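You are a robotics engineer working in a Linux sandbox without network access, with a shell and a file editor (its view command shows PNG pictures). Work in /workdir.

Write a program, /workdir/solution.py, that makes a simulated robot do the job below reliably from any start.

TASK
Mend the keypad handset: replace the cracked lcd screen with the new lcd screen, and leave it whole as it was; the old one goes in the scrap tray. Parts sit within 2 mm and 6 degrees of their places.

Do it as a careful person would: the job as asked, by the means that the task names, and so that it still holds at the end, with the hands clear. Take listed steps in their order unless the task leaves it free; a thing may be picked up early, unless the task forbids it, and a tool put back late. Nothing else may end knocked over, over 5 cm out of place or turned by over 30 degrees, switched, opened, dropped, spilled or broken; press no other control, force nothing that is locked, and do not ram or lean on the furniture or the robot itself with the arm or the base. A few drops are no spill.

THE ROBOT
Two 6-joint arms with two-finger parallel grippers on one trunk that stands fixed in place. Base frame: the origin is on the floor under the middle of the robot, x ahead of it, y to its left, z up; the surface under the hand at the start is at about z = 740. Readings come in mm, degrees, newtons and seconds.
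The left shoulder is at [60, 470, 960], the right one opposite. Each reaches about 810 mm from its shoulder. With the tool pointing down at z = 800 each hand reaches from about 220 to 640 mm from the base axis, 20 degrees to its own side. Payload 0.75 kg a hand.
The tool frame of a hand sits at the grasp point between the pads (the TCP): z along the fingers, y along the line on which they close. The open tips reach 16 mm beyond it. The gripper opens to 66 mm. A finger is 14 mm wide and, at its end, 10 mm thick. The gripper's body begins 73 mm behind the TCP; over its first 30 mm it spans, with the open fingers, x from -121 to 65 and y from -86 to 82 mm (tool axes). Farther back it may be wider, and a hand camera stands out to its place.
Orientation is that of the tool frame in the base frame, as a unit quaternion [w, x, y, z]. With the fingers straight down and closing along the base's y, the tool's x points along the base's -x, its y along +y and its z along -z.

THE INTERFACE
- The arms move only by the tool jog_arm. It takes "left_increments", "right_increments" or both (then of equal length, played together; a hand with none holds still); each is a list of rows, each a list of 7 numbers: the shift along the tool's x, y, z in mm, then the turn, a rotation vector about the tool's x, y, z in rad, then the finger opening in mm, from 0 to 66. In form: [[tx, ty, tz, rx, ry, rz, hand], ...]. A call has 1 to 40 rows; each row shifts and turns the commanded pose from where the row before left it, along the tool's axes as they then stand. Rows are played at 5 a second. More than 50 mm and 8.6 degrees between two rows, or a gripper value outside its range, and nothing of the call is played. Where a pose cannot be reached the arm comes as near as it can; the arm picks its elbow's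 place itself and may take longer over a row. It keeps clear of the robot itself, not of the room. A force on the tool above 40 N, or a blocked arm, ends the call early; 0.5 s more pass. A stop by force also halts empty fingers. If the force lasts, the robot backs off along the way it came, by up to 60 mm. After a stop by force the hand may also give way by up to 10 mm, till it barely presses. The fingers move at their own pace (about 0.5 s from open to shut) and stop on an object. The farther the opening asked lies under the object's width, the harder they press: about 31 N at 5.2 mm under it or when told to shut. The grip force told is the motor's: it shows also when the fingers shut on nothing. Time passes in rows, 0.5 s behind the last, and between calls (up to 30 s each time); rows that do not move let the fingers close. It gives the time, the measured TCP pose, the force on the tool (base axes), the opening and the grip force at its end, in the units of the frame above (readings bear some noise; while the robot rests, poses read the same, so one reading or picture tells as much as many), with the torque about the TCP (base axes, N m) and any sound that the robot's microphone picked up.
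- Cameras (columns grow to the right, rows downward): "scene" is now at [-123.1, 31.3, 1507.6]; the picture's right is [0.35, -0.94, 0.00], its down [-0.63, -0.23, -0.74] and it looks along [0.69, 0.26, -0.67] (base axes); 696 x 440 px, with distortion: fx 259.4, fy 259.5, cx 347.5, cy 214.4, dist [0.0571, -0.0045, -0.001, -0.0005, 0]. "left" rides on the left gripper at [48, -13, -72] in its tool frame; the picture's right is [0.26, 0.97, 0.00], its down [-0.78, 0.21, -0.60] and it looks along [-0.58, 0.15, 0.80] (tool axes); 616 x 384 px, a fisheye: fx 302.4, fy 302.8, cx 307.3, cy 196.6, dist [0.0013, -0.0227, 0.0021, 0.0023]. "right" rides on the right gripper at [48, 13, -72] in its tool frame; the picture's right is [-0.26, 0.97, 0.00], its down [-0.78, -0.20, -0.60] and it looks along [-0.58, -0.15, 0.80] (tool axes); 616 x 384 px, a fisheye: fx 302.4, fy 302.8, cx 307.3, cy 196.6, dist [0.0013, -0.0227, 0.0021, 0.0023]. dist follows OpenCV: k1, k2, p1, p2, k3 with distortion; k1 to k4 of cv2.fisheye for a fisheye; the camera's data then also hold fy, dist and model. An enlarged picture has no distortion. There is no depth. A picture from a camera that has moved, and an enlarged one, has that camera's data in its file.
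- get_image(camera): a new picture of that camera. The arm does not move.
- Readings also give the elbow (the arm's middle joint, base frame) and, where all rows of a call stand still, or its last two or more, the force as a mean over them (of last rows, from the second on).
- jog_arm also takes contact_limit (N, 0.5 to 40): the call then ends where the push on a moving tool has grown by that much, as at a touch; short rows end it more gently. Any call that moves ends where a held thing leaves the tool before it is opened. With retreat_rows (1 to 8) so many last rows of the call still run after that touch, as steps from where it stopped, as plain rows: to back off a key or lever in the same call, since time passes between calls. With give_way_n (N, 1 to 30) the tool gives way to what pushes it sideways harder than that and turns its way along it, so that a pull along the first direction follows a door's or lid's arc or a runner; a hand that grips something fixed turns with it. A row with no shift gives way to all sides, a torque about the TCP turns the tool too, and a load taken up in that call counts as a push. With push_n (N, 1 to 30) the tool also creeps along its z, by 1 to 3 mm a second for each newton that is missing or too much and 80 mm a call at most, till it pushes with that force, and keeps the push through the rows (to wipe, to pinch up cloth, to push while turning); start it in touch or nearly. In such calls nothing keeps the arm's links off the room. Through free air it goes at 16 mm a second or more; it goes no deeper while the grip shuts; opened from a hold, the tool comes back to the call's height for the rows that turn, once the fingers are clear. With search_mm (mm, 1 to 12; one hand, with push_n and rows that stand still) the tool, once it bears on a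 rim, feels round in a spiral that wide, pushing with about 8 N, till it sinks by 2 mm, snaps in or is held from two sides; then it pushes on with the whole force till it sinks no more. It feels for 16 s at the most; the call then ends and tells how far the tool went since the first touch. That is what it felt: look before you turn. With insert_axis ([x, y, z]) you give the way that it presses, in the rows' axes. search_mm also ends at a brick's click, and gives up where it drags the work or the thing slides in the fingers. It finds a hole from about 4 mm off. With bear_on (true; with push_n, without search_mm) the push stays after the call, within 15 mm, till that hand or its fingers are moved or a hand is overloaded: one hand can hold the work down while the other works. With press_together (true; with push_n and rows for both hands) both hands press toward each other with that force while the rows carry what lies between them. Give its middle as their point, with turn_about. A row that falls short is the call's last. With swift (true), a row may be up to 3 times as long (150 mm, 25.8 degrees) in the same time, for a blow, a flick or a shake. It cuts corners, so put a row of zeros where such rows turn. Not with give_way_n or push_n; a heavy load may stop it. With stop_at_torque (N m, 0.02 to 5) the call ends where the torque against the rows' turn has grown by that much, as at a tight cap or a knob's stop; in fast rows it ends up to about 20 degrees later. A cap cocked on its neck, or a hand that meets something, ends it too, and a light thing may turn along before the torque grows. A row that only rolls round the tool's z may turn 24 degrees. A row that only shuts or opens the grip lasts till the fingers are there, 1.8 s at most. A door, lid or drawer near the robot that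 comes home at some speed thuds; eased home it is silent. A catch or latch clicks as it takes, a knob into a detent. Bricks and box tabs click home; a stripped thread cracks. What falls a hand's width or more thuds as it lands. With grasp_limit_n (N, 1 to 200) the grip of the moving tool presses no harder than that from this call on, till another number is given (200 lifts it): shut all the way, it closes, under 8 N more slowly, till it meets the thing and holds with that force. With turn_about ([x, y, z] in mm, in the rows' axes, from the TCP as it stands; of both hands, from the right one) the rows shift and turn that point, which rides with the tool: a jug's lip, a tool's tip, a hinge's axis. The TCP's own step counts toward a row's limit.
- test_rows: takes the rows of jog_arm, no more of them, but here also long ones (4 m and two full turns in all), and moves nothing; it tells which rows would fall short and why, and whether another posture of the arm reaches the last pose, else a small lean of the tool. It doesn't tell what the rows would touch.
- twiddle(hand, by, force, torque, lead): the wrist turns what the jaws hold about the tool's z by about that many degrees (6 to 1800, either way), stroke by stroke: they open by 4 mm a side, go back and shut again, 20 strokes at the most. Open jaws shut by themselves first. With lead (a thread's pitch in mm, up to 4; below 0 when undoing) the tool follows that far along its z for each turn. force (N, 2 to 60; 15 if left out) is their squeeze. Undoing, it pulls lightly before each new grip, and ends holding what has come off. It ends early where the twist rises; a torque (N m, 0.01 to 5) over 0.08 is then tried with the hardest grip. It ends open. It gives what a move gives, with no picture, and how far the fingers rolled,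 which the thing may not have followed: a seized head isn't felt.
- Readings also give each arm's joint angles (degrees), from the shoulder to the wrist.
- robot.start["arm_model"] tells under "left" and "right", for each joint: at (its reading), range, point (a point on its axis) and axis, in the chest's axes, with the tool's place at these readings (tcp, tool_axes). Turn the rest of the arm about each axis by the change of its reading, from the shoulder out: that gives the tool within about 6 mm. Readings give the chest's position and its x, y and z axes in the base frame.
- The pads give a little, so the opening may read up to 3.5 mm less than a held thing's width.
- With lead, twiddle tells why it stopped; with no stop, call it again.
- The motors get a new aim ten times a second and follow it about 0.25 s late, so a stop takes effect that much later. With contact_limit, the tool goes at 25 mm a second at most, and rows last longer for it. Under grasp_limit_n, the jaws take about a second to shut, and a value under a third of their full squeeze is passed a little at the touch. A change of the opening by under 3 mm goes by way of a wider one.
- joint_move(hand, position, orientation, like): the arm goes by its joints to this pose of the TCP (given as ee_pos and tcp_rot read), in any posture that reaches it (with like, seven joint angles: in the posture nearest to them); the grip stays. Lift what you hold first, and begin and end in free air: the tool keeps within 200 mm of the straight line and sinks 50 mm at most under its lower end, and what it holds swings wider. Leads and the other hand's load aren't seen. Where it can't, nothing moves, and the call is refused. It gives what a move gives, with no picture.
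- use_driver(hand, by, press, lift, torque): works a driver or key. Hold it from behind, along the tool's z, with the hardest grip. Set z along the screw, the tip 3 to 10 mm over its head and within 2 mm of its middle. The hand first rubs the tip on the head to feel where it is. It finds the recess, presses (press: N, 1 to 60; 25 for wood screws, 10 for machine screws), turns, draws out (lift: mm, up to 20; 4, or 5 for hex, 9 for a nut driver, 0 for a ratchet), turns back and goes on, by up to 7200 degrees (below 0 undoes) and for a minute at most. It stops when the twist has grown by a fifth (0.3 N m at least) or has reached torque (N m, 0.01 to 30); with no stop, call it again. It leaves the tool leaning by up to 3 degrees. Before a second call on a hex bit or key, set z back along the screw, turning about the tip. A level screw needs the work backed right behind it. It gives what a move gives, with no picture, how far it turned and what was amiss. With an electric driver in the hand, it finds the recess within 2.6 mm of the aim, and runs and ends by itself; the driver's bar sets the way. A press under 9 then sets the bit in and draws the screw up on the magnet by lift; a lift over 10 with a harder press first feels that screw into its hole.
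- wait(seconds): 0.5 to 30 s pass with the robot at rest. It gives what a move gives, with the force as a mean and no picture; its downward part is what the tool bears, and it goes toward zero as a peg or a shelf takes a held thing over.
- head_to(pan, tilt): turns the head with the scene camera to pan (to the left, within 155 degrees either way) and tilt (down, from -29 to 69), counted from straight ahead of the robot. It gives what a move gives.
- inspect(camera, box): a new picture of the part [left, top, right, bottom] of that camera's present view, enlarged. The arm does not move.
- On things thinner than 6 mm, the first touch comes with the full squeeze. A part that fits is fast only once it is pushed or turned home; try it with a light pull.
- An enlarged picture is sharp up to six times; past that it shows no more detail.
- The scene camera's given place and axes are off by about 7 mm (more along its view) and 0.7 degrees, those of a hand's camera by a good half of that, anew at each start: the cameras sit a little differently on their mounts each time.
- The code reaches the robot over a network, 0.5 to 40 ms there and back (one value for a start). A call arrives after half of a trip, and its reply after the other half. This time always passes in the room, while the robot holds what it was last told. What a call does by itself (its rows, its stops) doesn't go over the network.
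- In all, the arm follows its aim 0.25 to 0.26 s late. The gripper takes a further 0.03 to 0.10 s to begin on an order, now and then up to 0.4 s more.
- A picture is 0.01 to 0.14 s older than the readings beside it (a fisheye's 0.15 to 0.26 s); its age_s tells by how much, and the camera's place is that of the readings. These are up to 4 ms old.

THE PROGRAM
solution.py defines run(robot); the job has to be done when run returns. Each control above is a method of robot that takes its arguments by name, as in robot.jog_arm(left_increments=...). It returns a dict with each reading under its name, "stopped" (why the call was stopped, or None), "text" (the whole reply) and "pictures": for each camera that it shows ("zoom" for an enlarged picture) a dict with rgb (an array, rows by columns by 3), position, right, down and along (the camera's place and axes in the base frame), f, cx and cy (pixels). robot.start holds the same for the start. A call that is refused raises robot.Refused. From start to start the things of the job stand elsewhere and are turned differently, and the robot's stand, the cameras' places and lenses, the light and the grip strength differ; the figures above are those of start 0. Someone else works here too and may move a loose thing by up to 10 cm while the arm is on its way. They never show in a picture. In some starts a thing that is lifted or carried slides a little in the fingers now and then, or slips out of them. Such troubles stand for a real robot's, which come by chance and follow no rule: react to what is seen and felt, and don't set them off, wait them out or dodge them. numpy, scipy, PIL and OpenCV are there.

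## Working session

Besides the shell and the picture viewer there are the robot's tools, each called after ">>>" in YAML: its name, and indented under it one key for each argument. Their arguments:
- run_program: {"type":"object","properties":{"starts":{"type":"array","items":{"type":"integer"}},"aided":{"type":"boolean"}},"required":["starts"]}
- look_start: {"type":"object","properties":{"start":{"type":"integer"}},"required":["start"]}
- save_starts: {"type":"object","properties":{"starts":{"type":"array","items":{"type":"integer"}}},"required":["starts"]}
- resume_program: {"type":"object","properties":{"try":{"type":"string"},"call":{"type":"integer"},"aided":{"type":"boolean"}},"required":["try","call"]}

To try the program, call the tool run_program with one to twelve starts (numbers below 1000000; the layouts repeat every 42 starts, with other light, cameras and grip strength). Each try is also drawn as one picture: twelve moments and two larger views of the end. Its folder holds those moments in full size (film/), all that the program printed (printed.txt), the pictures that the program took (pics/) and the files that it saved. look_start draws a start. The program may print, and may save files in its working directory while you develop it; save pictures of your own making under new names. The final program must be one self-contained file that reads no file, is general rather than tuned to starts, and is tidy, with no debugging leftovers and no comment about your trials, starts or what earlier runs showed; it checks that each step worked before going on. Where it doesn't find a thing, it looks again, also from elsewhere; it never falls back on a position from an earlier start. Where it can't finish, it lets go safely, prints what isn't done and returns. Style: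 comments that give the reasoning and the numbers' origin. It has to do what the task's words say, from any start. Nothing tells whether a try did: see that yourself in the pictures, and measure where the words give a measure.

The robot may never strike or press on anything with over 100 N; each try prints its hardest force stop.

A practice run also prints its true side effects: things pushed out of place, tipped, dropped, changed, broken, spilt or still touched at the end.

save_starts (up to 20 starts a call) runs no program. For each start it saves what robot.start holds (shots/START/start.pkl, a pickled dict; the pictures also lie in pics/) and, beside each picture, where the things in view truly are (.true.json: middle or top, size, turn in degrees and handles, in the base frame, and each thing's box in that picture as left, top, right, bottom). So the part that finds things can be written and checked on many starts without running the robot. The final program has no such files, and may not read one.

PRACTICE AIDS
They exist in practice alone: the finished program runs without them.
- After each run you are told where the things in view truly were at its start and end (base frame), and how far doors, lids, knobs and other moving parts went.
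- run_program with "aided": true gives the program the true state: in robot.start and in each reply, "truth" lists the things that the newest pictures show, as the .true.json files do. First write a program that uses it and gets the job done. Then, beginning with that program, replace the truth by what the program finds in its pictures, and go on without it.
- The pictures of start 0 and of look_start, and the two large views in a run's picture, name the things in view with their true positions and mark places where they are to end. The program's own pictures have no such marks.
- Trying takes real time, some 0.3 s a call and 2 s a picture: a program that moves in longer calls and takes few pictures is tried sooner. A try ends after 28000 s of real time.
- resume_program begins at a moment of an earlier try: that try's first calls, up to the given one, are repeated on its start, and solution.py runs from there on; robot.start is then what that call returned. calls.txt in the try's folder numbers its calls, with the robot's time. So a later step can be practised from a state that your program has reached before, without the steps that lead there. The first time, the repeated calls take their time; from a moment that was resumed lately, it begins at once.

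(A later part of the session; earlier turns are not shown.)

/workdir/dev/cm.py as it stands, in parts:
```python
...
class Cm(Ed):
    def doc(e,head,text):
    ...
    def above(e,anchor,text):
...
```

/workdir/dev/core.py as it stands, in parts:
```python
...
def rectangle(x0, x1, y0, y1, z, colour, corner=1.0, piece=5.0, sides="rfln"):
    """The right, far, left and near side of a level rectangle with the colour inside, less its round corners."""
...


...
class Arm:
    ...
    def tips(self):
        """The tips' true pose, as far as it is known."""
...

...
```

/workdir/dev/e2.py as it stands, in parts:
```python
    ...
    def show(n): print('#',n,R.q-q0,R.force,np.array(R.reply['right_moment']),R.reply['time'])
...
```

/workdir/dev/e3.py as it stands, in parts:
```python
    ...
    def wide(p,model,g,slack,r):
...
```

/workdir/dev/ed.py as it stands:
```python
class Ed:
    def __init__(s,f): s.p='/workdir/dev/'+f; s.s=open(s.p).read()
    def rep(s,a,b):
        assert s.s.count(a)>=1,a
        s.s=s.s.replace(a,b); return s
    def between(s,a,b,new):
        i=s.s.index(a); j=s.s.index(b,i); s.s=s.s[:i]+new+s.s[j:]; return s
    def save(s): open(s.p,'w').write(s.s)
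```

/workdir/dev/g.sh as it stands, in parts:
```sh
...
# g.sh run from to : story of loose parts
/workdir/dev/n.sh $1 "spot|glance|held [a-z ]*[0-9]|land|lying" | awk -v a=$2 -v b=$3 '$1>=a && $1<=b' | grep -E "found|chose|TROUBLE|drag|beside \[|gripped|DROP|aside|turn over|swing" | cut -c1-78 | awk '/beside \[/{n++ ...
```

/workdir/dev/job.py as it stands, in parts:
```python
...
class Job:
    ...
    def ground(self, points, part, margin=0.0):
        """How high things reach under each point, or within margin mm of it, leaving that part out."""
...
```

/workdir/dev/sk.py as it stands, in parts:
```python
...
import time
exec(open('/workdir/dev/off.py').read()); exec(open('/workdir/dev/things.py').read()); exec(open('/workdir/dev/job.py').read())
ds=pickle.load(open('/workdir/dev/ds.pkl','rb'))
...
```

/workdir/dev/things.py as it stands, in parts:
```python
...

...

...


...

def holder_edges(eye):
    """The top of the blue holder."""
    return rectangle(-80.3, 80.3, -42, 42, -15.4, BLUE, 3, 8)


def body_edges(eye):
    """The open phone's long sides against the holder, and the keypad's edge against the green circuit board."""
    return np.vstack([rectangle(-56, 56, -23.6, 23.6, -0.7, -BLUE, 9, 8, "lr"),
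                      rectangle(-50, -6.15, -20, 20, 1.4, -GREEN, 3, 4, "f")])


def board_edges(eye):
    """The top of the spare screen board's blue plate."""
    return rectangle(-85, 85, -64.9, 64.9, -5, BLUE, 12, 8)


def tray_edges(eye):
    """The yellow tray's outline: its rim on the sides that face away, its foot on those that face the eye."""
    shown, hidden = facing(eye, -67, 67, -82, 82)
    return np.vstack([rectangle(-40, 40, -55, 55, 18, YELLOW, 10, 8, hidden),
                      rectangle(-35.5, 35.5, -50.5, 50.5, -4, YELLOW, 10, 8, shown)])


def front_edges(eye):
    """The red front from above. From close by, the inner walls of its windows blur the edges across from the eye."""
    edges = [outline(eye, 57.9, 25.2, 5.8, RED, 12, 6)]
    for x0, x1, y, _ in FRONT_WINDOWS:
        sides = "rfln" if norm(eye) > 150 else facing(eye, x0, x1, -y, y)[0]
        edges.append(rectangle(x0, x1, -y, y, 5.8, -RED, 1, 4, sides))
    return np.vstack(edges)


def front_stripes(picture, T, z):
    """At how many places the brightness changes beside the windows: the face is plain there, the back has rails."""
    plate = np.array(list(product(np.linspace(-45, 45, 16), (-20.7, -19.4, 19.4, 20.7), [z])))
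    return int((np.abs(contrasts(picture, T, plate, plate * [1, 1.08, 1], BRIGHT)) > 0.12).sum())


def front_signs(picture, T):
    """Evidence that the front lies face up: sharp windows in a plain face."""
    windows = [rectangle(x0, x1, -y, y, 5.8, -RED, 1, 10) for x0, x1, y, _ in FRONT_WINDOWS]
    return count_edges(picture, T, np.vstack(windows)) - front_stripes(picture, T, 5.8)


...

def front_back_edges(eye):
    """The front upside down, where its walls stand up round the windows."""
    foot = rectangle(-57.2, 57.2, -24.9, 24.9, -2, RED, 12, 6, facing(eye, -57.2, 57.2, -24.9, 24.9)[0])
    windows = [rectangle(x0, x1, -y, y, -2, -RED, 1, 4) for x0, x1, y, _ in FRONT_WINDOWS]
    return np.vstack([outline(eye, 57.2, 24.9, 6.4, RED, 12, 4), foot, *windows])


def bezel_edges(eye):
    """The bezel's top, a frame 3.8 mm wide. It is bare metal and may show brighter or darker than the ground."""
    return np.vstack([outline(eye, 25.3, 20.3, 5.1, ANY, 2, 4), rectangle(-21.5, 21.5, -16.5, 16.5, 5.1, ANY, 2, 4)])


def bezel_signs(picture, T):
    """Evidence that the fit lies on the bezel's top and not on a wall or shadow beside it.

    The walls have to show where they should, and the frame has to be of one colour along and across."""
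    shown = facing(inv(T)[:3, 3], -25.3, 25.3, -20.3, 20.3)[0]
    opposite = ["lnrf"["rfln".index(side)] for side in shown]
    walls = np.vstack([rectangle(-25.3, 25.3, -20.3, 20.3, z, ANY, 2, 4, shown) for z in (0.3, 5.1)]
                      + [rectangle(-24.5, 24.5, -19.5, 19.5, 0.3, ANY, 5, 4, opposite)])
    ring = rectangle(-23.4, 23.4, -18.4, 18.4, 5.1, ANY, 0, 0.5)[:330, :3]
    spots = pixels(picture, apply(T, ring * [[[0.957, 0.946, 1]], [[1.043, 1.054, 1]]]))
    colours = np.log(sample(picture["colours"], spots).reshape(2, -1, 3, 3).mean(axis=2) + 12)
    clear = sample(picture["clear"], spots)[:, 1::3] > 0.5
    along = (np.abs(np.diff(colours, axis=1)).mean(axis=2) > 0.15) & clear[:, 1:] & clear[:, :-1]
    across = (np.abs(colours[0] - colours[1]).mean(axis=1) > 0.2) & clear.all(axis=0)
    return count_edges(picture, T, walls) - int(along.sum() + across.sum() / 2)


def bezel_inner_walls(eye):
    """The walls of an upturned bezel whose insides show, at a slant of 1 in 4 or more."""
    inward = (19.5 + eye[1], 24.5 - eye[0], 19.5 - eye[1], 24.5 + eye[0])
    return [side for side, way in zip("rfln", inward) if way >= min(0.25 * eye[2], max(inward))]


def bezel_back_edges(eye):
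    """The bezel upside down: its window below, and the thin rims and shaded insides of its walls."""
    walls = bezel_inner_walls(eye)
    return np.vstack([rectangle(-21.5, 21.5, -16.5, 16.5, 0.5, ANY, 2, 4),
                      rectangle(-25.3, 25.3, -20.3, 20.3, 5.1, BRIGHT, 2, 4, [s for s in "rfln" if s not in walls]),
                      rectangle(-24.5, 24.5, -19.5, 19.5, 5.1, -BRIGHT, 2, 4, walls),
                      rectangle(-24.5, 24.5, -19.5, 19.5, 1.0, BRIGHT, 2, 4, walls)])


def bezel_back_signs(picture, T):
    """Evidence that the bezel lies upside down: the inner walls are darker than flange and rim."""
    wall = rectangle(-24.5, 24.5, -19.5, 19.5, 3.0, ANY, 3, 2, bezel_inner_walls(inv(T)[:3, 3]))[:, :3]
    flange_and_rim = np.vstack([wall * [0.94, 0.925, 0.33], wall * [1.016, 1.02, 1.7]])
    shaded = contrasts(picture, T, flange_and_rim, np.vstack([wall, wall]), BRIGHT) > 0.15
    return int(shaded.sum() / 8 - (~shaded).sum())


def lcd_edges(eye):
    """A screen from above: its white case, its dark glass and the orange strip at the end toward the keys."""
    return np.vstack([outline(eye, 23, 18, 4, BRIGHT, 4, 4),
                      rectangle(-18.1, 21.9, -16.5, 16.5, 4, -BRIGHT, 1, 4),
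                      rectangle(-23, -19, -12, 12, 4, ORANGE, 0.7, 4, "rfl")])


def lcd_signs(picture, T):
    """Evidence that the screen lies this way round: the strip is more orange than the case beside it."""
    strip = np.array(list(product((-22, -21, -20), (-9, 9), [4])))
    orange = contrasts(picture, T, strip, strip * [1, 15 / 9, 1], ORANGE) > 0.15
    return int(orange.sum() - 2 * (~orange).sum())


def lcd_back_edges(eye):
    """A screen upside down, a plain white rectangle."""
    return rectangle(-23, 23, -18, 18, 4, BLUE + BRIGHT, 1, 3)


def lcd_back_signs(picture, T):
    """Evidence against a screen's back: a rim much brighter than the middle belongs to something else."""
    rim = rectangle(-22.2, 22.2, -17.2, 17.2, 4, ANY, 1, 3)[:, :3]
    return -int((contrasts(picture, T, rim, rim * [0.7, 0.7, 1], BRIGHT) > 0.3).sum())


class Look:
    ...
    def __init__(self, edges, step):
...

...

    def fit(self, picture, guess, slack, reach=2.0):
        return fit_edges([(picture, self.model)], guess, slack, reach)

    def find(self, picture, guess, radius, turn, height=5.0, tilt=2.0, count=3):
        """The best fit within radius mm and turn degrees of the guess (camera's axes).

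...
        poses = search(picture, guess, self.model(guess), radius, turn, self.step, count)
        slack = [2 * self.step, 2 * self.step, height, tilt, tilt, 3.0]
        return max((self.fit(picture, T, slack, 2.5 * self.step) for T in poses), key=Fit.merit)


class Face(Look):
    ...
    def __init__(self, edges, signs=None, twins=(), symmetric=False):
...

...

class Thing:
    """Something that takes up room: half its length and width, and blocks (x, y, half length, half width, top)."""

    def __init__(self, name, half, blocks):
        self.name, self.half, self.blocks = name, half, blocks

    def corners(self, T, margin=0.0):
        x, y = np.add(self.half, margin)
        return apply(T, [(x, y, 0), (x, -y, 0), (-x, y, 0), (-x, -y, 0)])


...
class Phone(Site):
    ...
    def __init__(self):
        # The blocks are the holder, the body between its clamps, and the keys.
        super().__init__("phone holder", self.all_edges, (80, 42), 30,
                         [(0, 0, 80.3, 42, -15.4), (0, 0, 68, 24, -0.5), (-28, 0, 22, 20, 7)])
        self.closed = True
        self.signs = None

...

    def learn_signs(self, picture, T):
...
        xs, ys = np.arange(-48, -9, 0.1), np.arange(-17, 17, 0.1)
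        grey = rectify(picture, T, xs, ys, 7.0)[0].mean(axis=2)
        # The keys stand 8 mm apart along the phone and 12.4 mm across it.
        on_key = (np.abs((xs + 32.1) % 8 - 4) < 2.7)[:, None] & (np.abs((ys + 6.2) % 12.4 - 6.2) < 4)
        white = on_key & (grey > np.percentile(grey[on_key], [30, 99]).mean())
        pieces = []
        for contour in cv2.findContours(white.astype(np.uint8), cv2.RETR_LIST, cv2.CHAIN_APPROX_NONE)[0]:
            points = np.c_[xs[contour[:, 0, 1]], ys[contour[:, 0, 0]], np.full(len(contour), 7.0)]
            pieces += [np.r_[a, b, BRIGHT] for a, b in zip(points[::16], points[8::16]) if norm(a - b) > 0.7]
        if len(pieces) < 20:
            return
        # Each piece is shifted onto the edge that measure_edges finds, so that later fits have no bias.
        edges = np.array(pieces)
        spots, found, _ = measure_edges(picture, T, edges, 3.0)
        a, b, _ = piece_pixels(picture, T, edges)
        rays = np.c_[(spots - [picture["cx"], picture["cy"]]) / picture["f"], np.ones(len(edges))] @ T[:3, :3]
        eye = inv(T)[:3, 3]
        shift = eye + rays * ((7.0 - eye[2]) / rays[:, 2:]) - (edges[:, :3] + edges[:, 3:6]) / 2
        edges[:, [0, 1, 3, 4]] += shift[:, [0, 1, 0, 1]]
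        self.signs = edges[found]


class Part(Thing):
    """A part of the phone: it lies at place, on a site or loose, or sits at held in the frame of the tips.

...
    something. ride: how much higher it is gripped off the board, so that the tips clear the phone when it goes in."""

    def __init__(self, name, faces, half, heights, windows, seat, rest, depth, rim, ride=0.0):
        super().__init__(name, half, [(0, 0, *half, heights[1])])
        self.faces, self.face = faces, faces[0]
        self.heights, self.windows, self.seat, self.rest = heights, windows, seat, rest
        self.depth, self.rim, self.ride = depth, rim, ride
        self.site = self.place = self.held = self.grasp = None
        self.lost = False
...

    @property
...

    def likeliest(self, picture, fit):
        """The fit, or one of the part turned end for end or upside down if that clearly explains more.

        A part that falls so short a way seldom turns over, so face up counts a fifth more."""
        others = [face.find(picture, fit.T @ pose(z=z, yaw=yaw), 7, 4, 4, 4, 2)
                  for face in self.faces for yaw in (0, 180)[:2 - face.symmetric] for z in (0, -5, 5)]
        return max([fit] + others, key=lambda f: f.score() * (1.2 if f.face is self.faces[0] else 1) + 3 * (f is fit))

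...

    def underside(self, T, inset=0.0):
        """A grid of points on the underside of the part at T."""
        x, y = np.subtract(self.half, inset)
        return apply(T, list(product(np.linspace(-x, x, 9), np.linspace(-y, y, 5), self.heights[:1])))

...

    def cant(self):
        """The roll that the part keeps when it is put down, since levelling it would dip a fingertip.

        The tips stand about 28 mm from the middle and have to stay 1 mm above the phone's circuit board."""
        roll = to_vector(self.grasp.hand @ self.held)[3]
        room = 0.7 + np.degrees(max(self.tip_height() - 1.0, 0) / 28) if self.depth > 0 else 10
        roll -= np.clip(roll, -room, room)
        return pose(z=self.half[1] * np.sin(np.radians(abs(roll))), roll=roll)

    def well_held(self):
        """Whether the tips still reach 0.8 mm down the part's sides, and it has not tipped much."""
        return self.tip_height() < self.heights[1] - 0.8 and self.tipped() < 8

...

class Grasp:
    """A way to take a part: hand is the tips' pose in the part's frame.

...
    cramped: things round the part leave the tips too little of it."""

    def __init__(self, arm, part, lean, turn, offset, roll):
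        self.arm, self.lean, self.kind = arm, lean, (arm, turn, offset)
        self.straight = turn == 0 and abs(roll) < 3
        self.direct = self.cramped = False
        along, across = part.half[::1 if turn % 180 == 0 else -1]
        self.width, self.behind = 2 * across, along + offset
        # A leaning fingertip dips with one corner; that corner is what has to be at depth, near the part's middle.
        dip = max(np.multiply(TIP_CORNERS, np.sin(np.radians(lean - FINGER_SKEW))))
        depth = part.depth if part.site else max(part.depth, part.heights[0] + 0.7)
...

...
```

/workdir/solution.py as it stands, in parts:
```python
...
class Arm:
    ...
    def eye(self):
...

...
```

```bash
cd /workdir/dev; python3 - <<'E'
import sys; sys.path.insert(0,'/workdir/dev')
from cm import Cm
e=Cm('things.py'); doc,above=e.doc,e.above
e.rep('''TABLE = 740.0
BODY = 180.0
FRONT_WINDOWS = [(-48.6, -8.3, 18.45, 4), (4.65, 45.05, 16.5, 4)]
''','''# The sizes below are measured on the things themselves; only their places come from the pictures. Each frame lies in
# the middle of its thing with z up. The phone's has x toward the display and z = 0 under the screen, and a part's
# frame has the same axes and the same height while the part sits in the phone. An edge model is a function of the
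# eye's place in that frame, since some edges show from one side only.

TABLE = 740.0  # the height that the robot's description gives; a first guess, till the phone has been seen
BODY = 180.0  # how far ahead of the robot's axis its trunk reaches, with a little room
FRONT_WINDOWS = [(-48.6, -8.3, 18.45, 4), (4.65, 45.05, 16.5, 4)]  # for keys and display: x0, x1, half width, underside
''')
doc('def holder_edges(','The top of the blue holder.')
doc('def body_edges(',"The open phone's long sides against the holder, and the keypad's edge against the green circuit board.")
doc('def board_edges(',"The top of the spare screen board's blue plate.")
doc('def tray_edges(',"The yellow tray's outline: its rim on the sides that face away, its foot on those that face the eye.")
doc('def front_edges(',"The red front from above. From close by, the inner walls of its windows blur the edges across from the eye.")
doc('def front_stripes(',"At how many places the brightness changes beside the windows: the face is plain there, the back has rails.")
doc('def front_signs(','Evidence that the front lies face up: sharp windows in a plain face.')
doc('def front_back_edges(','The front upside down, where its walls stand up round the windows.')
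doc('def bezel_edges(',"The bezel's top, a frame 3.8 mm wide. It is bare metal and may show brighter or darker than the ground.")
doc('def bezel_signs(',"Evidence that the fit lies on the bezel's top and not on a wall or shadow beside it.\n\nThe walls have to show where they should, and the frame has to be of one colour along and across.")
doc('def bezel_inner_walls(',"The walls of an upturned bezel whose insides show, at a slant of 1 in 4 or more.")
doc('def bezel_back_edges(','The bezel upside down: its window below, and the thin rims and shaded insides of its walls.')
doc('def bezel_back_signs(','Evidence that the bezel lies upside down: the inner walls are darker than flange and rim.')
doc('def lcd_edges(',"A screen from above: its white case, its dark glass and the orange strip at the end toward the keys.")
doc('def lcd_signs(','Evidence that the screen lies this way round: the strip is more orange than the case beside it.')
doc('def lcd_back_edges(','A screen upside down, a plain white rectangle.')
doc('def lcd_back_signs(',"Evidence against a screen's back: a rim much brighter than the middle belongs to something else.")
doc('    def find(',"The best fit within radius mm and turn degrees of the guess (camera's axes).\n\nheight and tilt tell how far the guess may be off out of its plane.")
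doc('class Thing:',"Something that takes up room: half its length and width, and blocks (x, y, half length, half width, top).")
above('        super().__init__("phone holder"',"The blocks are the holder, the body between its clamps, and the keys.")
e.rep('''    def fit(self, picture, guess, slack, reach=2.0):
        fit = super().fit(picture, guess, slack, reach)
''','''    def fit(self, picture, guess, slack, reach=2.0):
        """From close by, the fingers and the held part hide most of the outline, but the signs still show.

        They need 2 px a millimetre, and count once about half of their pieces are met."""
        fit = super().fit(picture, guess, slack, reach)
''')
e.rep('''    def learn_signs(self, picture, T):
''','''    def learn_signs(self, picture, T):
        """Makes edge pieces of the white signs on the keys, from a picture in which the phone is at T."""
''')
above('        on_key = (np.abs(','The keys stand 8 mm apart along the phone and 12.4 mm across it.')
above('        edges = np.array(pieces)\n        spots, found, _','Each piece is shifted onto the edge that measure_edges finds, so that later fits have no bias.')
doc('class Part(',"A part of the phone: it lies at place, on a site or loose, or sits at held in the frame of the tips.\n\nfaces: its looks from above and upside down. heights: its underside and top. seat, rest: its places in the phone\nand on the board. depth: how low the fingertips go beside it. rim: how far above its seat it first meets\nsomething. ride: how much higher it is gripped off the board, so that the tips clear the phone when it goes in.")
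e.rep('''        self.misses = []
        self.grips = self.hunts = self.turns = 0
''','''        self.misses = []  # the kinds of grasp that have failed since it was last held
        self.grips = self.hunts = self.turns = 0  # attempts so far, so that the next one can differ
''')
doc('    def likeliest(',"The fit, or one of the part turned end for end or upside down if that clearly explains more.\n\nA part that falls so short a way seldom turns over, so face up counts a fifth more.")
doc('    def underside(',"A grid of points on the underside of the part at T.")
doc('    def cant(',"The roll that the part keeps when it is put down, since levelling it would dip a fingertip.\n\nThe tips stand about 28 mm from the middle and have to stay 1 mm above the phone's circuit board.")
doc('    def well_held(',"Whether the tips still reach 0.8 mm down the part's sides, and it has not tipped much.")
doc('class Grasp:',"A way to take a part: hand is the tips' pose in the part's frame.\n\nThe fingers lean by lean, turn about the part's z and roll with its slope, offset mm from its middle.\nstraight: the part can be seated like this. direct: this grasp gets it to its goal without a change of hold.\ncramped: things round the part leave the tips too little of it.")
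above('        dip = max(np.multiply(',"A leaning fingertip dips with one corner; that corner is what has to be at depth, near the part's middle.")
e.save()
E
awk 'length>120{print FILENAME": "FNR": "length}' things.py; grep -n "def find" -A6 things.py | head -12
```

```text
157:    def find(self, picture, guess, radius, turn, height=5.0, tilt=2.0, count=3):
158-        """The best fit within radius mm and turn degrees of the guess (camera's axes).
159-
160-        height and tilt tell how far the guess may be off out of its plane."""
161-        poses = search(picture, guess, self.model(guess), radius, turn, self.step, count)
162-        slack = [2 * self.step, 2 * self.step, height, tilt, tilt, 3.0]
163-        return max((self.fit(picture, T, slack, 2.5 * self.step) for T in poses), key=Fit.merit)
```

```bash
cd /workdir/dev; cat mk.sh; cat cm.py; wc core.py things.py job.py; cat job.py
```

```text
#!/bin/bash
cd /workdir; cat dev/core.py dev/things.py dev/job.py "$@" > solution.py; python3 -c "import solution"
from ed import Ed
class Cm(Ed):
    def doc(e,head,text):
        assert e.s.count(head)==1,(head,e.s.count(head))
        ind=' '*(len(head)-len(head.lstrip())+4)
        i=e.s.index(head); j=e.s.index(':\n',i)+2
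        k=e.s.index('"""\n',j+len(ind)+3)+4 if e.s[j:].lstrip(' ').startswith('"""') else j
        body=('\n'.join((ind+l if l else '') for l in text.split('\n'))).lstrip()
        e.s=e.s[:j]+ind+'"""'+body+'"""\n'+e.s[k:]
    def above(e,anchor,text):
        assert e.s.count(anchor)==1,(anchor,e.s.count(anchor))
        i=e.s.rfind('\n',0,e.s.index(anchor)+1)+1
        line=e.s[i:]; ind=' '*(len(line)-len(line.lstrip(' ')))
        e.s=e.s[:i]+''.join(ind+'# '+l+'\n' for l in text.split('\n'))+e.s[i:]
  740  5010 35979 core.py
  353  2532 18052 things.py
  843  4642 41740 job.py
 1936 12184 95771 total


# ---------------------------------------------------------------- the job

class Job:
    def __init__(self, robot):
        self.robot = robot
        self.sounds = []
        self.left, self.right = Arm(robot, "left", self.sounds), Arm(robot, "right", self.sounds)
        self.arm = self.right
        self.scene = camera_pose(robot.start["pictures"]["scene"])
        self.scene_error = np.zeros(3)
        self.phone = Phone()
        self.board = Site("spare screen board", board_edges, (85, 65), 10,
                          [(0, 0, 85, 65, -5), (-45, 27, 16, 11, 3), (41, 27, 16, 11, 3), (2, -35, 44, 12, 3)])
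        self.tray = Site("scrap tray", tray_edges, (40, 55), 4,
                         [(0, 0, 40, 55, 0), (38, 0, 2, 55, 18), (-38, 0, 2, 55, 18), (0, 53, 40, 2, 18),
                          (0, -53, 40, 2, 18)])
        front = Face(front_edges, front_signs, (-1, 1)), Face(front_back_edges, front_back_signs)
        bezel = Face(bezel_edges, bezel_signs, (-3.8, 3.8), True), Face(bezel_back_edges, bezel_back_signs, (), True)
        lcd = Face(lcd_edges, lcd_signs), Face(lcd_back_edges, lcd_back_signs, (), True)
        self.front = Part("front", front, (57.9, 25.2), (-2, 5.8), FRONT_WINDOWS, pose(), pose(2, -37, 4.9), -3.5, 3.5)
        self.bezel = Part("bezel", bezel, (25.3, 20.3), (0, 5.1), [(-21.5, 21.5, 16.5, 1)],
                          pose(23.75), pose(40, 28, -5), 1.6, 3.8, 0.7)
        self.old = Part("cracked screen", lcd, (23, 18), (0, 4), [], pose(23.75), None, 0.6, 1.6)
        self.new = Part("new screen", lcd, (23, 18), (0, 4), [], pose(23.75), pose(-44, 28, 3), 0.6, 1.6, 0.3)
        self.sites = (self.phone, self.board, self.tray)
        self.parts = (self.front, self.bezel, self.old, self.new)
        self.stack = [self.new, self.bezel, self.front]
        self.plan = [(self.find, self.new), (self.park, self.front), (self.park, self.bezel), (self.scrap, self.old),
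                     (self.seat, self.new), (self.seat, self.bezel), (self.seat, self.front)]

    # ---- what lies where

    @property
    def table(self):
        return self.phone.pose[2, 3] - self.phone.level

    def others(self, part):
        return [other for other in self.parts if other is not part and other is not self.arm.load]

    def ground(self, points, part, margin=0.0):
        """How high things reach under each point, or within margin mm of it, leaving that part out."""
        heights = self.table + 110.0 * (points[:, 0] < BODY + margin)
        for thing in (*self.sites, *self.others(part)):
            local = apply(inv(thing.pose), points)
            for x, y, half_x, half_y, top in thing.blocks:
                over = np.all(np.abs(local[:, :2] - [x, y]) < np.add([half_x, half_y], margin), axis=1)
                heights[over] = np.maximum(heights, points[:, 2] - local[:, 2] + top)[over]
        return heights

    def sunk(self, part, T):
        """How far the low side of the part at T would be sunk into what is under it; below zero, it would hover."""
        points = part.underside(T, 3.0)
        depths = self.ground(points, part) - points[:, 2]
        return min(depths.max(), max(depths[points[:, 2] < points[:, 2].min() + 5].max(), 0))

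    def latches(self):
        """How many parts are latched, by the snaps and pops heard since the phone lay open."""
        count = 0
        for sound in self.sounds:
            count = count + 1 if sound == "snap" else max(count - 1, 0)
        return count

    def fast(self, part):
        """The screen has no latch, the bezel has the first and the front the second."""
        return self.latches() >= self.stack.index(part)

    # ---- getting about

    def stand_aside(self, arm):
        if arm.tips[2, 3] < TABLE + 150:
            arm.move(raised(arm.tips, 60), step=15)
        aside = hand_pose(FINGER_SKEW, 300, 330 if arm is self.left else -330, TABLE + 240)
        with suppress(Trouble):
            arm.move(aside, step=40, free=False)
        arm.swing(aside)

    def travel(self, target, grip=None):
        arm = self.arm
        if arm.winds_up(target):
            note("swing", arm.q, arm.posture(target))
            with suppress(Trouble):
                arm.move(raised(arm.tips, max(TABLE + 170 - arm.tips[2, 3], 0)), step=15, free=False)
            arm.swing(target, max(TABLE + 170 - target[2, 3], 0))
        way = gap(arm.tips, target)
        if norm(way[:2]) > 20 or norm(way[3:]) > 20:
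            lowest = 0.0
            if arm.load:
                lowest = min(0, *(arm.load.underside(T @ arm.load.held)[:, 2].min() - T[2, 3]
                                  for T in (arm.tips, target)))
            height = max(target[2, 3], self.phone.pose[2, 3] + 22 - lowest)
            if arm.tips[2, 3] < height - 4:
                arm.move(raised(arm.tips, height - arm.tips[2, 3]), step=12)
            if height > target[2, 3] + 4:
                arm.move(raised(target, height - target[2, 3]), grip=grip)
        arm.move(target, grip=grip)

    def use(self, arm):
        """Hands the work over to that arm; the other one makes room."""
        if arm is not self.arm:
            self.stand_aside(self.arm)
            self.arm = arm
        if not arm.calibrated:
            self.meet(self.phone if arm is self.right or arm.least_lean(self.phone.pose) < 30 else self.tray)

    # ---- looking with the scene camera

    def scene_view(self, spot, half_width):
        way = spot - self.scene[:3, 3]
        self.robot.head_to(pan=float(np.degrees(np.arctan2(way[1], way[0]))),
                           tilt=float(min(np.degrees(np.arctan2(-way[2], norm(way[:2]))), 68)))
        lens = self.robot.start["pictures"]["scene"]
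        half = np.array([1, 0.72]) * lens["f"] * half_width / norm(way)
        middle = np.array([lens["cx"], lens["cy"]])
        picture = self.robot.inspect(camera="scene", box=[int(v) for v in (*(middle - half), *(middle + half))])
        picture = picture["pictures"]["zoom"]
        self.scene = moved(camera_pose(picture), self.scene_error)
        return prepare(picture)

    def spot(self, site, picture, x, y, radius):
        height = TABLE + site.level if site.pose is None else site.pose[2, 3]
        fit = site.find(picture, inv(self.scene) @ pose(x, y, height), radius, 90, 0.5, 0.3)
        note("spot", site, fit, picture, self.scene)
        if fit.share < 0.45 or fit.hits < 16:
            return False
        site.pose = levelled(self.scene @ fit.T)
        return True

    def survey(self, *sites):
        self.stand_aside(self.arm)
        for y, half_width in [(-50, 560), (-250, 400), (150, 400), (-50, 700)]:
            picture = self.scene_view(np.array([450, y, TABLE]), half_width)
            sites = [site for site in sites if not self.spot(site, picture, 450, y, 380)]
            if not sites:
                return
        raise Trouble(f"the {sites[0].name} was not found")

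    def check_sites(self):
        """Sees whether the board or the tray has been shifted by more than this camera's error."""
        known = {site: site.pose for site in (self.board, self.tray)}
        with suppress(Trouble):
            self.survey(*known)
        for site, was in known.items():
            if norm(gap(was, site.pose)[:2]) < 7:
                site.pose = was

    def look_again(self, site):
        other = self.board if site is self.phone else self.phone
        if self.arm is self.right:
            over = pose(*other.pose[:2, 3], self.phone.pose[2, 3] + 35)
            self.travel(over @ hand_pose(self.arm.least_lean(over)))
            if self.spot(site, self.scene_view(site.pose[:3, 3], 300), *site.pose[:2, 3], 150):
                return
        self.survey(site)

    # ---- looking with a hand's camera

    def view(self, points, solids=()):
        """A picture of the points, masked where the fingers or parts hide them."""
        arm, part = self.arm, self.arm.load
        if part:
            points = np.vstack([points, part.corners(arm.tips @ part.held, 4)])
        picture = arm.photo(points)
        hidden = finger_solids(arm.opening, inv(arm.camera))
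        if part:
            self.see_held(prepare(picture))
            hidden.append(part.solid(inv(arm.camera) @ part.held, 1.2))
        return prepare(picture, hidden + [other.solid(inv(arm.eye) @ other.pose, 3) for other in solids])

    def view_from_above(self, spot, radius, solids=()):
        """A picture from where the fingers hide little of what lies round the spot."""
        above = spot @ pose(-25, 0, 90)
        self.travel(above @ hand_pose(self.arm.least_lean(above)), 66)
        return self.view(apply(spot, list(product((-radius, radius), (-radius, radius), [0]))), solids)

    def see_held(self, picture):
        arm, part = self.arm, self.arm.load
        guess = inv(arm.camera) @ part.held
        fit = part.face.fit(picture, guess, [1.5, 0.5, 1.5, 3, 3, 2], 0.7)
        if fit.share < 0.88:
            fits = [part.face.fit(picture, guess @ pose(z=z, roll=roll), [1.5, 0.5, 1.5, 3, 3, 2], 1.5)
                    for z, roll in product((0, -2, -4), (0, 4, -4))]
            if max(other.share for other in [fit] + fits) < 0.75:
                fits += [part.face.find(picture, guess @ pose(z=-1.5, roll=roll, pitch=pitch), 12, 8, 3, 4, 2)
                         for roll, pitch in [(0, 0), (5, 0), (-5, 0), (0, 8), (0, -8), (0, 16), (0, -16)]]
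            fit = max([fit] + fits, key=lambda f: f.merit() - 2 * min(norm((inv(guess) @ f.T)[:2, 3]), 3))
        note("held", part, fit, picture, arm.camera, was=part.held)
        if fit.share < 0.45:
            raise Trouble(f"the {part.name} does not show between the fingers")
        part.held = arm.camera @ fit.T

    def see_site(self, site, picture, radius, height, tilt):
        """The site's pose in the camera's axes, or None."""
        guess = inv(self.arm.eye) @ levelled(site.pose)
        best = still = site.fit(picture, guess, [5, 5, height, tilt, tilt, 3], 8)
        for z in (0, -2 * height, 2 * height):
            best = max(best, site.find(picture, guess @ pose(z=z), radius, 15, height, tilt), key=Fit.merit)
            if best.signs or best.share > 0.8:
                break
        if not best.signs and best.spread[:2].max() > 3.0:
            best = still
        note("site", site, best, picture, self.arm.eye)
        return best.T if best.signs or best.hits >= 12 and best.share > 0.55 else None

    def accept(self, site, T):
        if site is self.phone:
            self.arm.level_by(T)
        site.pose = self.arm.eye @ T

    def meet(self, site):
        """A hand's first look, from high above, which shows how the hand is tilted and shifted."""
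        arm = self.arm
        for attempt in range(3):
            if not arm.calibrated:
                arm.calibrate()
            picture = self.view_from_above(levelled(site.pose) @ pose(-15 * attempt, 0, 20 * attempt), 110)
            T = self.see_site(site, picture, 80, 6, 3)
            if arm.calibrated and T is not None:
                arm.level_by(T)
                if arm is self.left:
                    arm.shift = arm.shift + gap(arm.eye @ T, site.pose)[:3].clip(-20, 20)
                site.pose = arm.eye @ T
                note("met", arm.side, arm.twist, arm.shift)
                return
            self.survey(site)
        arm.calibrated = False
        raise Trouble(f"the {arm.side} hand's camera does not find its fingers and the {site.name}")

    def visit(self, site, hand, grip=None, height=3.0, tilt=0.6):
        """Brings the tips to hand, a pose in the site's frame, and sees the site from there."""
        arm = self.arm
        for _ in range(6):
            self.travel(levelled(site.pose) @ hand, grip)
            in_front = [self.front] if site is self.board and self.front.site is site else []
            picture = self.view(site.corners(site.pose, 15), in_front)
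            T = self.see_site(site, picture, 35, height, tilt)
            if T is None:
                self.look_again(site)
                continue
            self.accept(site, T)
            if norm(gap(arm.tips, site.pose @ hand)[:3]) < 15:
                return picture
        raise Trouble(f"the hand's camera does not find the {site.name}")

    def glance(self):
        """A new picture of the phone after a short move, and its pose from that."""
        phone, arm = self.phone, self.arm
        picture = self.view(phone.corners(phone.pose))
        fit = phone.fit(picture, inv(arm.eye) @ phone.pose, [1, 1, 1, 0.3, 0.3, 0.3])
        note("glance", phone, fit, picture, arm.eye)
        T = fit.T if fit.signs else self.see_site(phone, picture, 20, 3.0, 0.6)
        if T is None:
            raise Trouble("the phone is no longer where it was")
        self.accept(phone, T)
        return picture

    def see_lying(self, part, radius, picture=None, doubt=False):
        """Tells whether the part lies within radius mm of where it should; in doubt, also which way round."""
        eye = self.arm.eye
        picture = picture or self.view(part.corners(part.pose, radius))
        best = NO_FIT
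        trials = [(z, 0, 0) for z in (0, -5, 5, -10, 10)] + [(0, 0, 12), (0, 0, -12), (0, 12, 0), (0, -12, 0)]
        for z, roll, pitch in trials:
            guess = inv(eye) @ raised(part.pose, z) @ pose(roll=roll, pitch=pitch)
            best = max(part.face.find(picture, guess, radius, radius, 3, 4, 3), best, key=Fit.merit)
            if best.share > 0.75 and best.merit() > 40:
                break
        if doubt and best.hits > 25:
            best = part.likeliest(picture, best)
        note("lying", part, best, picture, eye, site=self.phone)
        if best.share < 0.6 or best.merit() < 25:
            part.site, part.place, part.lost = None, part.pose, True
        else:
            part.face = best.face
            part.lies_at(eye @ best.T, part.site if norm(gap(part.pose, eye @ best.T)[:3]) < 20 else None)
        return not part.lost

    def slopes(self):
        """Planes in which a part would lean steeply on a wall of the holder, the phone or the tray, and their widths."""
< truncated lines 302-556 >
...=8)

    def hanging(self, part, hand, held, spot):
        """The hand shifted so that the held part hangs over the spot, its lowest corner at the spot's height."""
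        points = part.underside(hand @ held)
        return moved(hand, spot - [*points[:, :2].mean(axis=0), points[:, 2].min()])

    def hand_for(self, part, T):
        """The tips' pose that has the held part at T, or, if it has tipped in the fingers, hanging just over T."""
        if part.tipped() < 10:
            return T @ part.cant() @ inv(part.held)
        return self.hanging(part, T @ part.grasp.hand, part.held, apply(T, [0, 0, part.heights[0]]))

    def set_down(self, target):
        arm = self.arm
        arm.move(raised(target, 26), step=8, rest=False)
        arm.land_within(raised(target, 14), 1.5, 1.0, 3)
        arm.land(target, free=False)
        note("set down", gap(target, arm.tips))
        self.let_go()

    def free_spots(self, part, room, near):
        """Spots of the table with room mm free all round, those near that pose and the robot first."""
        phone = levelled(self.phone.pose)
        xs, ys = np.arange(room - 145, 175 - room, 20), np.arange(room - 420, 420 - room, 20)
        spots = apply(phone, list(product(xs, ys, [-self.phone.level])))
        spots = spots[(self.ground(spots, part, room) < self.table + 1) & (spots[:, 0] > BODY + 110)]
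        return sorted(spots, key=lambda spot: norm(spot - near[:3, 3]) + 0.5 * spot[0])

    def set_aside(self, part):
        """Lays the held part on a free spot, as straight as the arm can, or else back where it came from."""
        best = 90 if self.needs_turning(part) else 0
        yaws = sorted(range(-165, 181, 15), key=lambda yaw: abs(abs(yaw) - best))
        spots = self.free_spots(part, norm(part.half) + 14, (self.tray if part is self.old else self.phone).pose)
        places = (pose(*spot, yaw=yaw_of(self.phone.pose) + yaw) @ pose(z=1 - part.heights[0])
                  for yaw, spot in product(yaws, spots))
        T = next((T for T in places if self.arm.reaches(self.hand_for(part, T))), raised(part.pose, 1))
        note("set aside", to_vector(inv(self.phone.pose) @ T))
        self.travel(raised(self.hand_for(part, T), 30))
        try:
            self.view(part.corners(T))
        except Trouble:
            if not self.arm.holds(part.grasp.width):
                raise
        self.set_down(self.hand_for(part, T))

    def drag(self, part):
        """Sets the shut fingers lightly on a part that is hemmed in, or into its window, and draws it into the open."""
        arm, points = self.arm, part.underside(part.pose)
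        way = min((50 * pose(yaw=yaw)[:3, 0] for yaw in range(0, 360, 15)),
                  key=lambda way: sum(self.ground(points + share * way, part, 8).sum() for share in (0.2, 0.5, 1)))
        start = arm.outward(part.pose @ pose(z=part.heights[0] + 1))
        start = start @ hand_pose(arm.least_lean(moved(start, way)) + 4)
        end = moved(start, way)
        end[2, 3] = min(end[2, 3], self.ground(end[None, :3, 3], part, 10)[0] + 1.5)
        note("drag", way)
        part.misses, part.grips = [], 0
        self.travel(raised(start, 35), 0)
        arm.land_within(raised(start, 14), 2.0, 1.5, 3)
        arm.land(start, free=False)
        part.lies_at(moved(part.pose, gap(start, end)[:3]))
        part.lost = True
        with suppress(Trouble):
            arm.move(end, step=4, free=False, contact_limit=20)
        arm.move(raised(arm.tips, 30), step=8, free=False)
        self.check_sites()

    def tipping_poses(self, part, lean):
        """Poses of the hand, its fingers nearly level, that stand the held part on its end, and the ways back."""
        arm, length = self.arm, 2 * part.half[0]
        spots = self.free_spots(part, length / 2 + 20, arm.tips)
        for spot, yaw in product(spots, sorted(range(-100, 101, 20), key=abs)):
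            behind = pose(yaw=yaw)[:3, 0] * -length
            hand = self.hanging(part, pose(yaw=yaw) @ hand_pose(lean), part.held, spot - behind / 2 + [0, 0, 4])
            points = np.vstack([apply(moved(hand, share * behind), hand_points(66)) for share in (0, 0.6)])
            lift = max((self.ground(points, part, 20) - points[:, 2]).max() + 10, 0)
            if lift < 32 and points[:, 0].min() > BODY and np.abs(points[:, 1] - self.phone.pose[1, 3]).max() < 430:
                hand, back = raised(hand, lift), moved(hand, 0.6 * behind + [0, 0, lift])
                if all(arm.reaches(T, 10) for T in (hand, back, raised(back, 50), raised(hand, 45))):
                    yield hand, back

    def turn_over(self, part):
        """Stands the held part on its end, a little past upright, and lets it topple onto its other face."""
        arm = self.arm
        for lean in (78, 74, 70):
            poses = list(islice(self.tipping_poses(part, lean), 1 + 5 * part.turns))
            if poses:
                break
        else:
            raise Trouble(f"there is no room to turn the {part.name} over")
        hand, back = poses[-1]
        part.turns += 1
        note("turn over", to_vector(inv(self.phone.pose) @ hand @ hand_pose(-78)))
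        self.travel(raised(hand, 45))
        arm.land_within(raised(hand, 14), 3.0, 1.5, 3)
        arm.land(hand, free=False)
        part.lies_at(pose(*((hand + back) / 2)[:2, 3], self.table))
        part.face, part.lost, arm.load = part.faces[not part.flipped], True, None
        arm.set_grip(66)
        arm.move(back, step=8)
        arm.move(raised(back, 50), step=12)

    # ---- the steps

    def out_of_the_way(self, part):
        points = part.underside(part.pose)
        apart = norm(points - self.new.pose[:3, 3], axis=1).min() > 50
        return apart and points[:, 2].max() < self.phone.pose[2, 3] - 12

    def park(self, part):
        if not self.fetch(part, self.reaches_rest, self.out_of_the_way):
            return
        self.visit(self.board, pose(*part.rest[:2, 3], 42) @ inv(part.held), height=0.5)
        self.set_down(self.hand_for(part, levelled(self.board.pose) @ raised(part.rest, 0.5)))
        if not self.see_lying(part, 12):
            raise Trouble(f"the {part.name} does not show where it was put down")
        off = to_vector(inv(self.board.pose @ part.rest) @ part.pose)
        note("parked", off)
        if norm(off[:2]) < 7 and norm(off[3:]) < 7:
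            part.lies_at(part.pose, self.board)

    def in_tray(self, part):
        corners = part.corners(inv(self.tray.pose) @ part.pose)
        note("in tray", to_vector(inv(self.tray.pose) @ part.pose))
        return np.all(np.abs(corners[:, :2]) < np.add(self.tray.half, 3)) and corners[:, 2].min() < 10

    def over_tray(self, part, arm, held):
        """The hand's pose, in the tray's frame, from which the held part has least far to fall."""
        tray = levelled(self.tray.pose)
        outward = arm.outward(tray)
        nearer = -12 * np.sign(tray[:3, 1] @ outward[:3, 0])
        for (y, drop), lean in product([(0, 3)] + [(nearer, drop) for drop in (3, 10, 17, 25)], range(10, 50, 2)):
            hand = self.hanging(part, outward @ hand_pose(lean), held, apply(tray, [0, y, drop]))
            if apply(hand, [61, 0, -88])[2] > self.phone.pose[2, 3] + 18 and arm.reaches(hand):
                return inv(tray) @ hand
        return None

    def scrap(self, part):
        tray = self.tray
        self.sounds.clear()
        if not self.fetch(part, self.reaches_tray, self.in_tray):
            return
        for look in (True, False):
            hand = self.over_tray(part, self.arm, part.held)
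            if hand is None:
                part.grasp.direct = False
                raise Trouble("the scrap tray is out of reach")
            if look:
                self.visit(tray, raised(hand, 58 - hand[2, 3]), height=4, tilt=1.5)
        self.set_down(levelled(tray.pose) @ hand)
        part.lies_at(pose(*part.pose[:2, 3], tray.pose[2, 3], yaw=yaw_of(part.pose)))
        picture = self.visit(tray, raised(hand, 58 - hand[2, 3]), height=4, tilt=1.5)
        if not self.see_lying(part, 30, picture) or not self.in_tray(part):
            raise Trouble(f"the {part.name} does not show in the tray")

    def seat_pose(self, part):
        return self.hand_for(part, self.phone.pose @ part.seat)

    def lower(self, part):
        """Brings the held part down till it has just entered its seat, or bears lightly on the seat's rim."""
        arm = self.arm
        arm.land_within(raised(self.seat_pose(part), part.rim + 2.5), 0.9, 1.0, 3)
        self.glance()
        if part.well_held():
            arm.land(raised(self.seat_pose(part), part.rim - 1.2), free=False)
            note("down", gap(raised(self.seat_pose(part), part.rim - 1.2), arm.tips))

    def press_home(self, part):
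        """Works the held part into its seat; tells whether it has got as far as this grasp can take it."""
        arm = self.arm
        for pushes in range(6):
            self.glance()
            if part is self.front and not self.fast(self.bezel):
                self.undo(part, "the bezel has come loose under the front")
            at = to_vector(inv(self.seat_pose(part) @ part.held) @ arm.tips @ part.held)
            note("at", at, part.tip_height().round(1), "r%.1f" % to_vector(part.grasp.hand @ part.held)[3])
            off = norm(at[:2])
            if at[2] < 1.0 and off < 1.3 and self.fast(part):
                return True
            tips_bear = part.depth > 0 and at[2] + part.cant()[2, 3] + part.tip_height() < 1.4
            if tips_bear and off < 0.7 and (self.fast(part) or pushes > 2):
                return True
            if off > 2.5 or norm(at[3:5]) > 1.8 or pushes == 5 or not part.well_held():
                return False
            shift = gap(arm.tips, self.seat_pose(part))[:2]
            if at[2] > 1.3 and off < 0.8:
                arm.stir(shift, 1.5)
                note("stirred")
            else:
                arm.nudge(shift, 1.0 + 0.6 * pushes)
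                note("nudged")
            arm.ease()

    def in_seat(self, part):
        """Whether the part shows in its seat, which it counts as lying in from then on."""
        far = norm(gap(part.pose, self.phone.pose @ part.seat)[:3]) > 8
        if far or part.flipped or not self.see_lying(part, 6, self.glance()):
            return False
        off = to_vector(inv(self.phone.pose @ part.seat) @ part.pose)
        seated = norm(off[:2]) < 1.5 and off[2] < 0.9 and norm(off[3:5]) < 1.5 and abs(off[5]) < 3
        part.lies_at(*((self.phone.pose @ part.seat, self.phone) if seated else (part.pose, None)))
        return seated

    def undo(self, part, why):
        """Plans to lay the part down again and to see to the one under it first."""
        under = self.stack[:self.stack.index(part)][-1:]
        self.plan[:0] = [(self.park, part)] + [(self.seat, other) for other in under]
        raise Trouble(why)

    def seat(self, part):
        phone = self.phone
        carried = self.fetch(part, self.reaches_seat, self.in_seat)
        if carried:
            self.visit(phone, raised(part.seat, 24) @ inv(part.held))
            if part.well_held():
                self.arm.land(raised(self.seat_pose(part), part.rim + 6))
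        elif self.fast(part):
            return
        else:
            self.grip(part)
        for attempt in range(8):
            if not part.well_held():
                self.set_down(self.hand_for(part, raised(phone.pose @ part.seat, part.rim)))
                raise Trouble(f"the {part.name} has slid in the fingers")
            if carried or attempt:
                self.lower(part)
            if self.press_home(part):
                break
        else:
            self.undo(part, f"the {part.name} does not go into its seat")
        self.let_go()
        phone.closed = part is self.front
        if not self.in_seat(part) or not self.fast(part):
            raise Trouble(f"the {part.name} is not fast in its seat")

    def find(self, part):
        right, phone, board = self.right, self.phone, self.board
        self.stand_aside(self.left)
        self.survey(*self.sites)
        for other in (self.front, self.bezel, self.old):
            other.lies_at(phone.pose @ other.seat, phone)
        part.lies_at(board.pose @ part.rest, board)
        spotted = phone.pose
        self.use(right)
        lean = right.least_lean(phone.pose @ part.seat)
        picture = self.visit(phone, hand_pose(lean, 0, 0, 32), 60)
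        phone.learn_signs(picture, inv(right.eye) @ phone.pose)
        error = (phone.pose[:3, 3] - spotted[:3, 3]).clip(-20, 20)
        self.scene_error += error
        for site in (board, self.tray):
            site.pose = moved(site.pose, error)
        note("lean", lean, right.twist, self.scene_error)
        self.locate(part, self.reaches_seat)
        if part.site:
            board.pose, part.place = levelled(part.pose) @ inv(part.rest), part.rest

    def recover(self, afresh=False):
        arm, part = self.arm, self.arm.load
        if part and not arm.holds(part.grasp.width):
            part.lies_at(arm.tips @ part.held)
            part.lost, arm.load = True, None
        with suppress(Trouble):
            if not arm.load:
                arm.send([raised(arm.command, 3)] * 2, min(arm.opening + 8, 66))
            arm.send([raised(arm.command, height) for height in (8, 20, 30, 30)])
        arm.place(arm.q)
        if afresh:
            self.stand_aside(arm)
            if arm.load:
                arm.load.grasp.direct = False

    def mend(self):
        troubles = running = 0
        while self.plan:
            step, part = self.plan[0]
            note("=====", step.__name__, part.name)
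            try:
                if running:
                    self.recover(afresh=running % 4 == 0)
                step(part)
                self.plan.pop(0)
                running = 0
            except (Trouble, self.robot.Refused) as trouble:
                note("TROUBLE", trouble)
                troubles, running = troubles + 1, running + 1
                if troubles > 30 or running > 14:
                    raise

    def withdraw(self):
        """Lays down what is still held and takes the hand away."""
        for attempt in range(3):
            with suppress(Trouble):
                if self.arm.load:
                    self.recover(afresh=attempt > 0)
                if self.arm.load:
                    self.set_aside(self.arm.load)
        self.stand_aside(self.arm)


def run(robot):
    job = Job(robot)
    for stage in (job.mend, job.withdraw):
        try:
            stage()
        except Exception as trouble:
            note(traceback.format_exc() if not isinstance(trouble, Trouble) else "")
            print(f"Stopped, because {trouble}.")
    for step, part in job.plan:
        print(f"Not done: {step.__name__} the {part.name}.")
```

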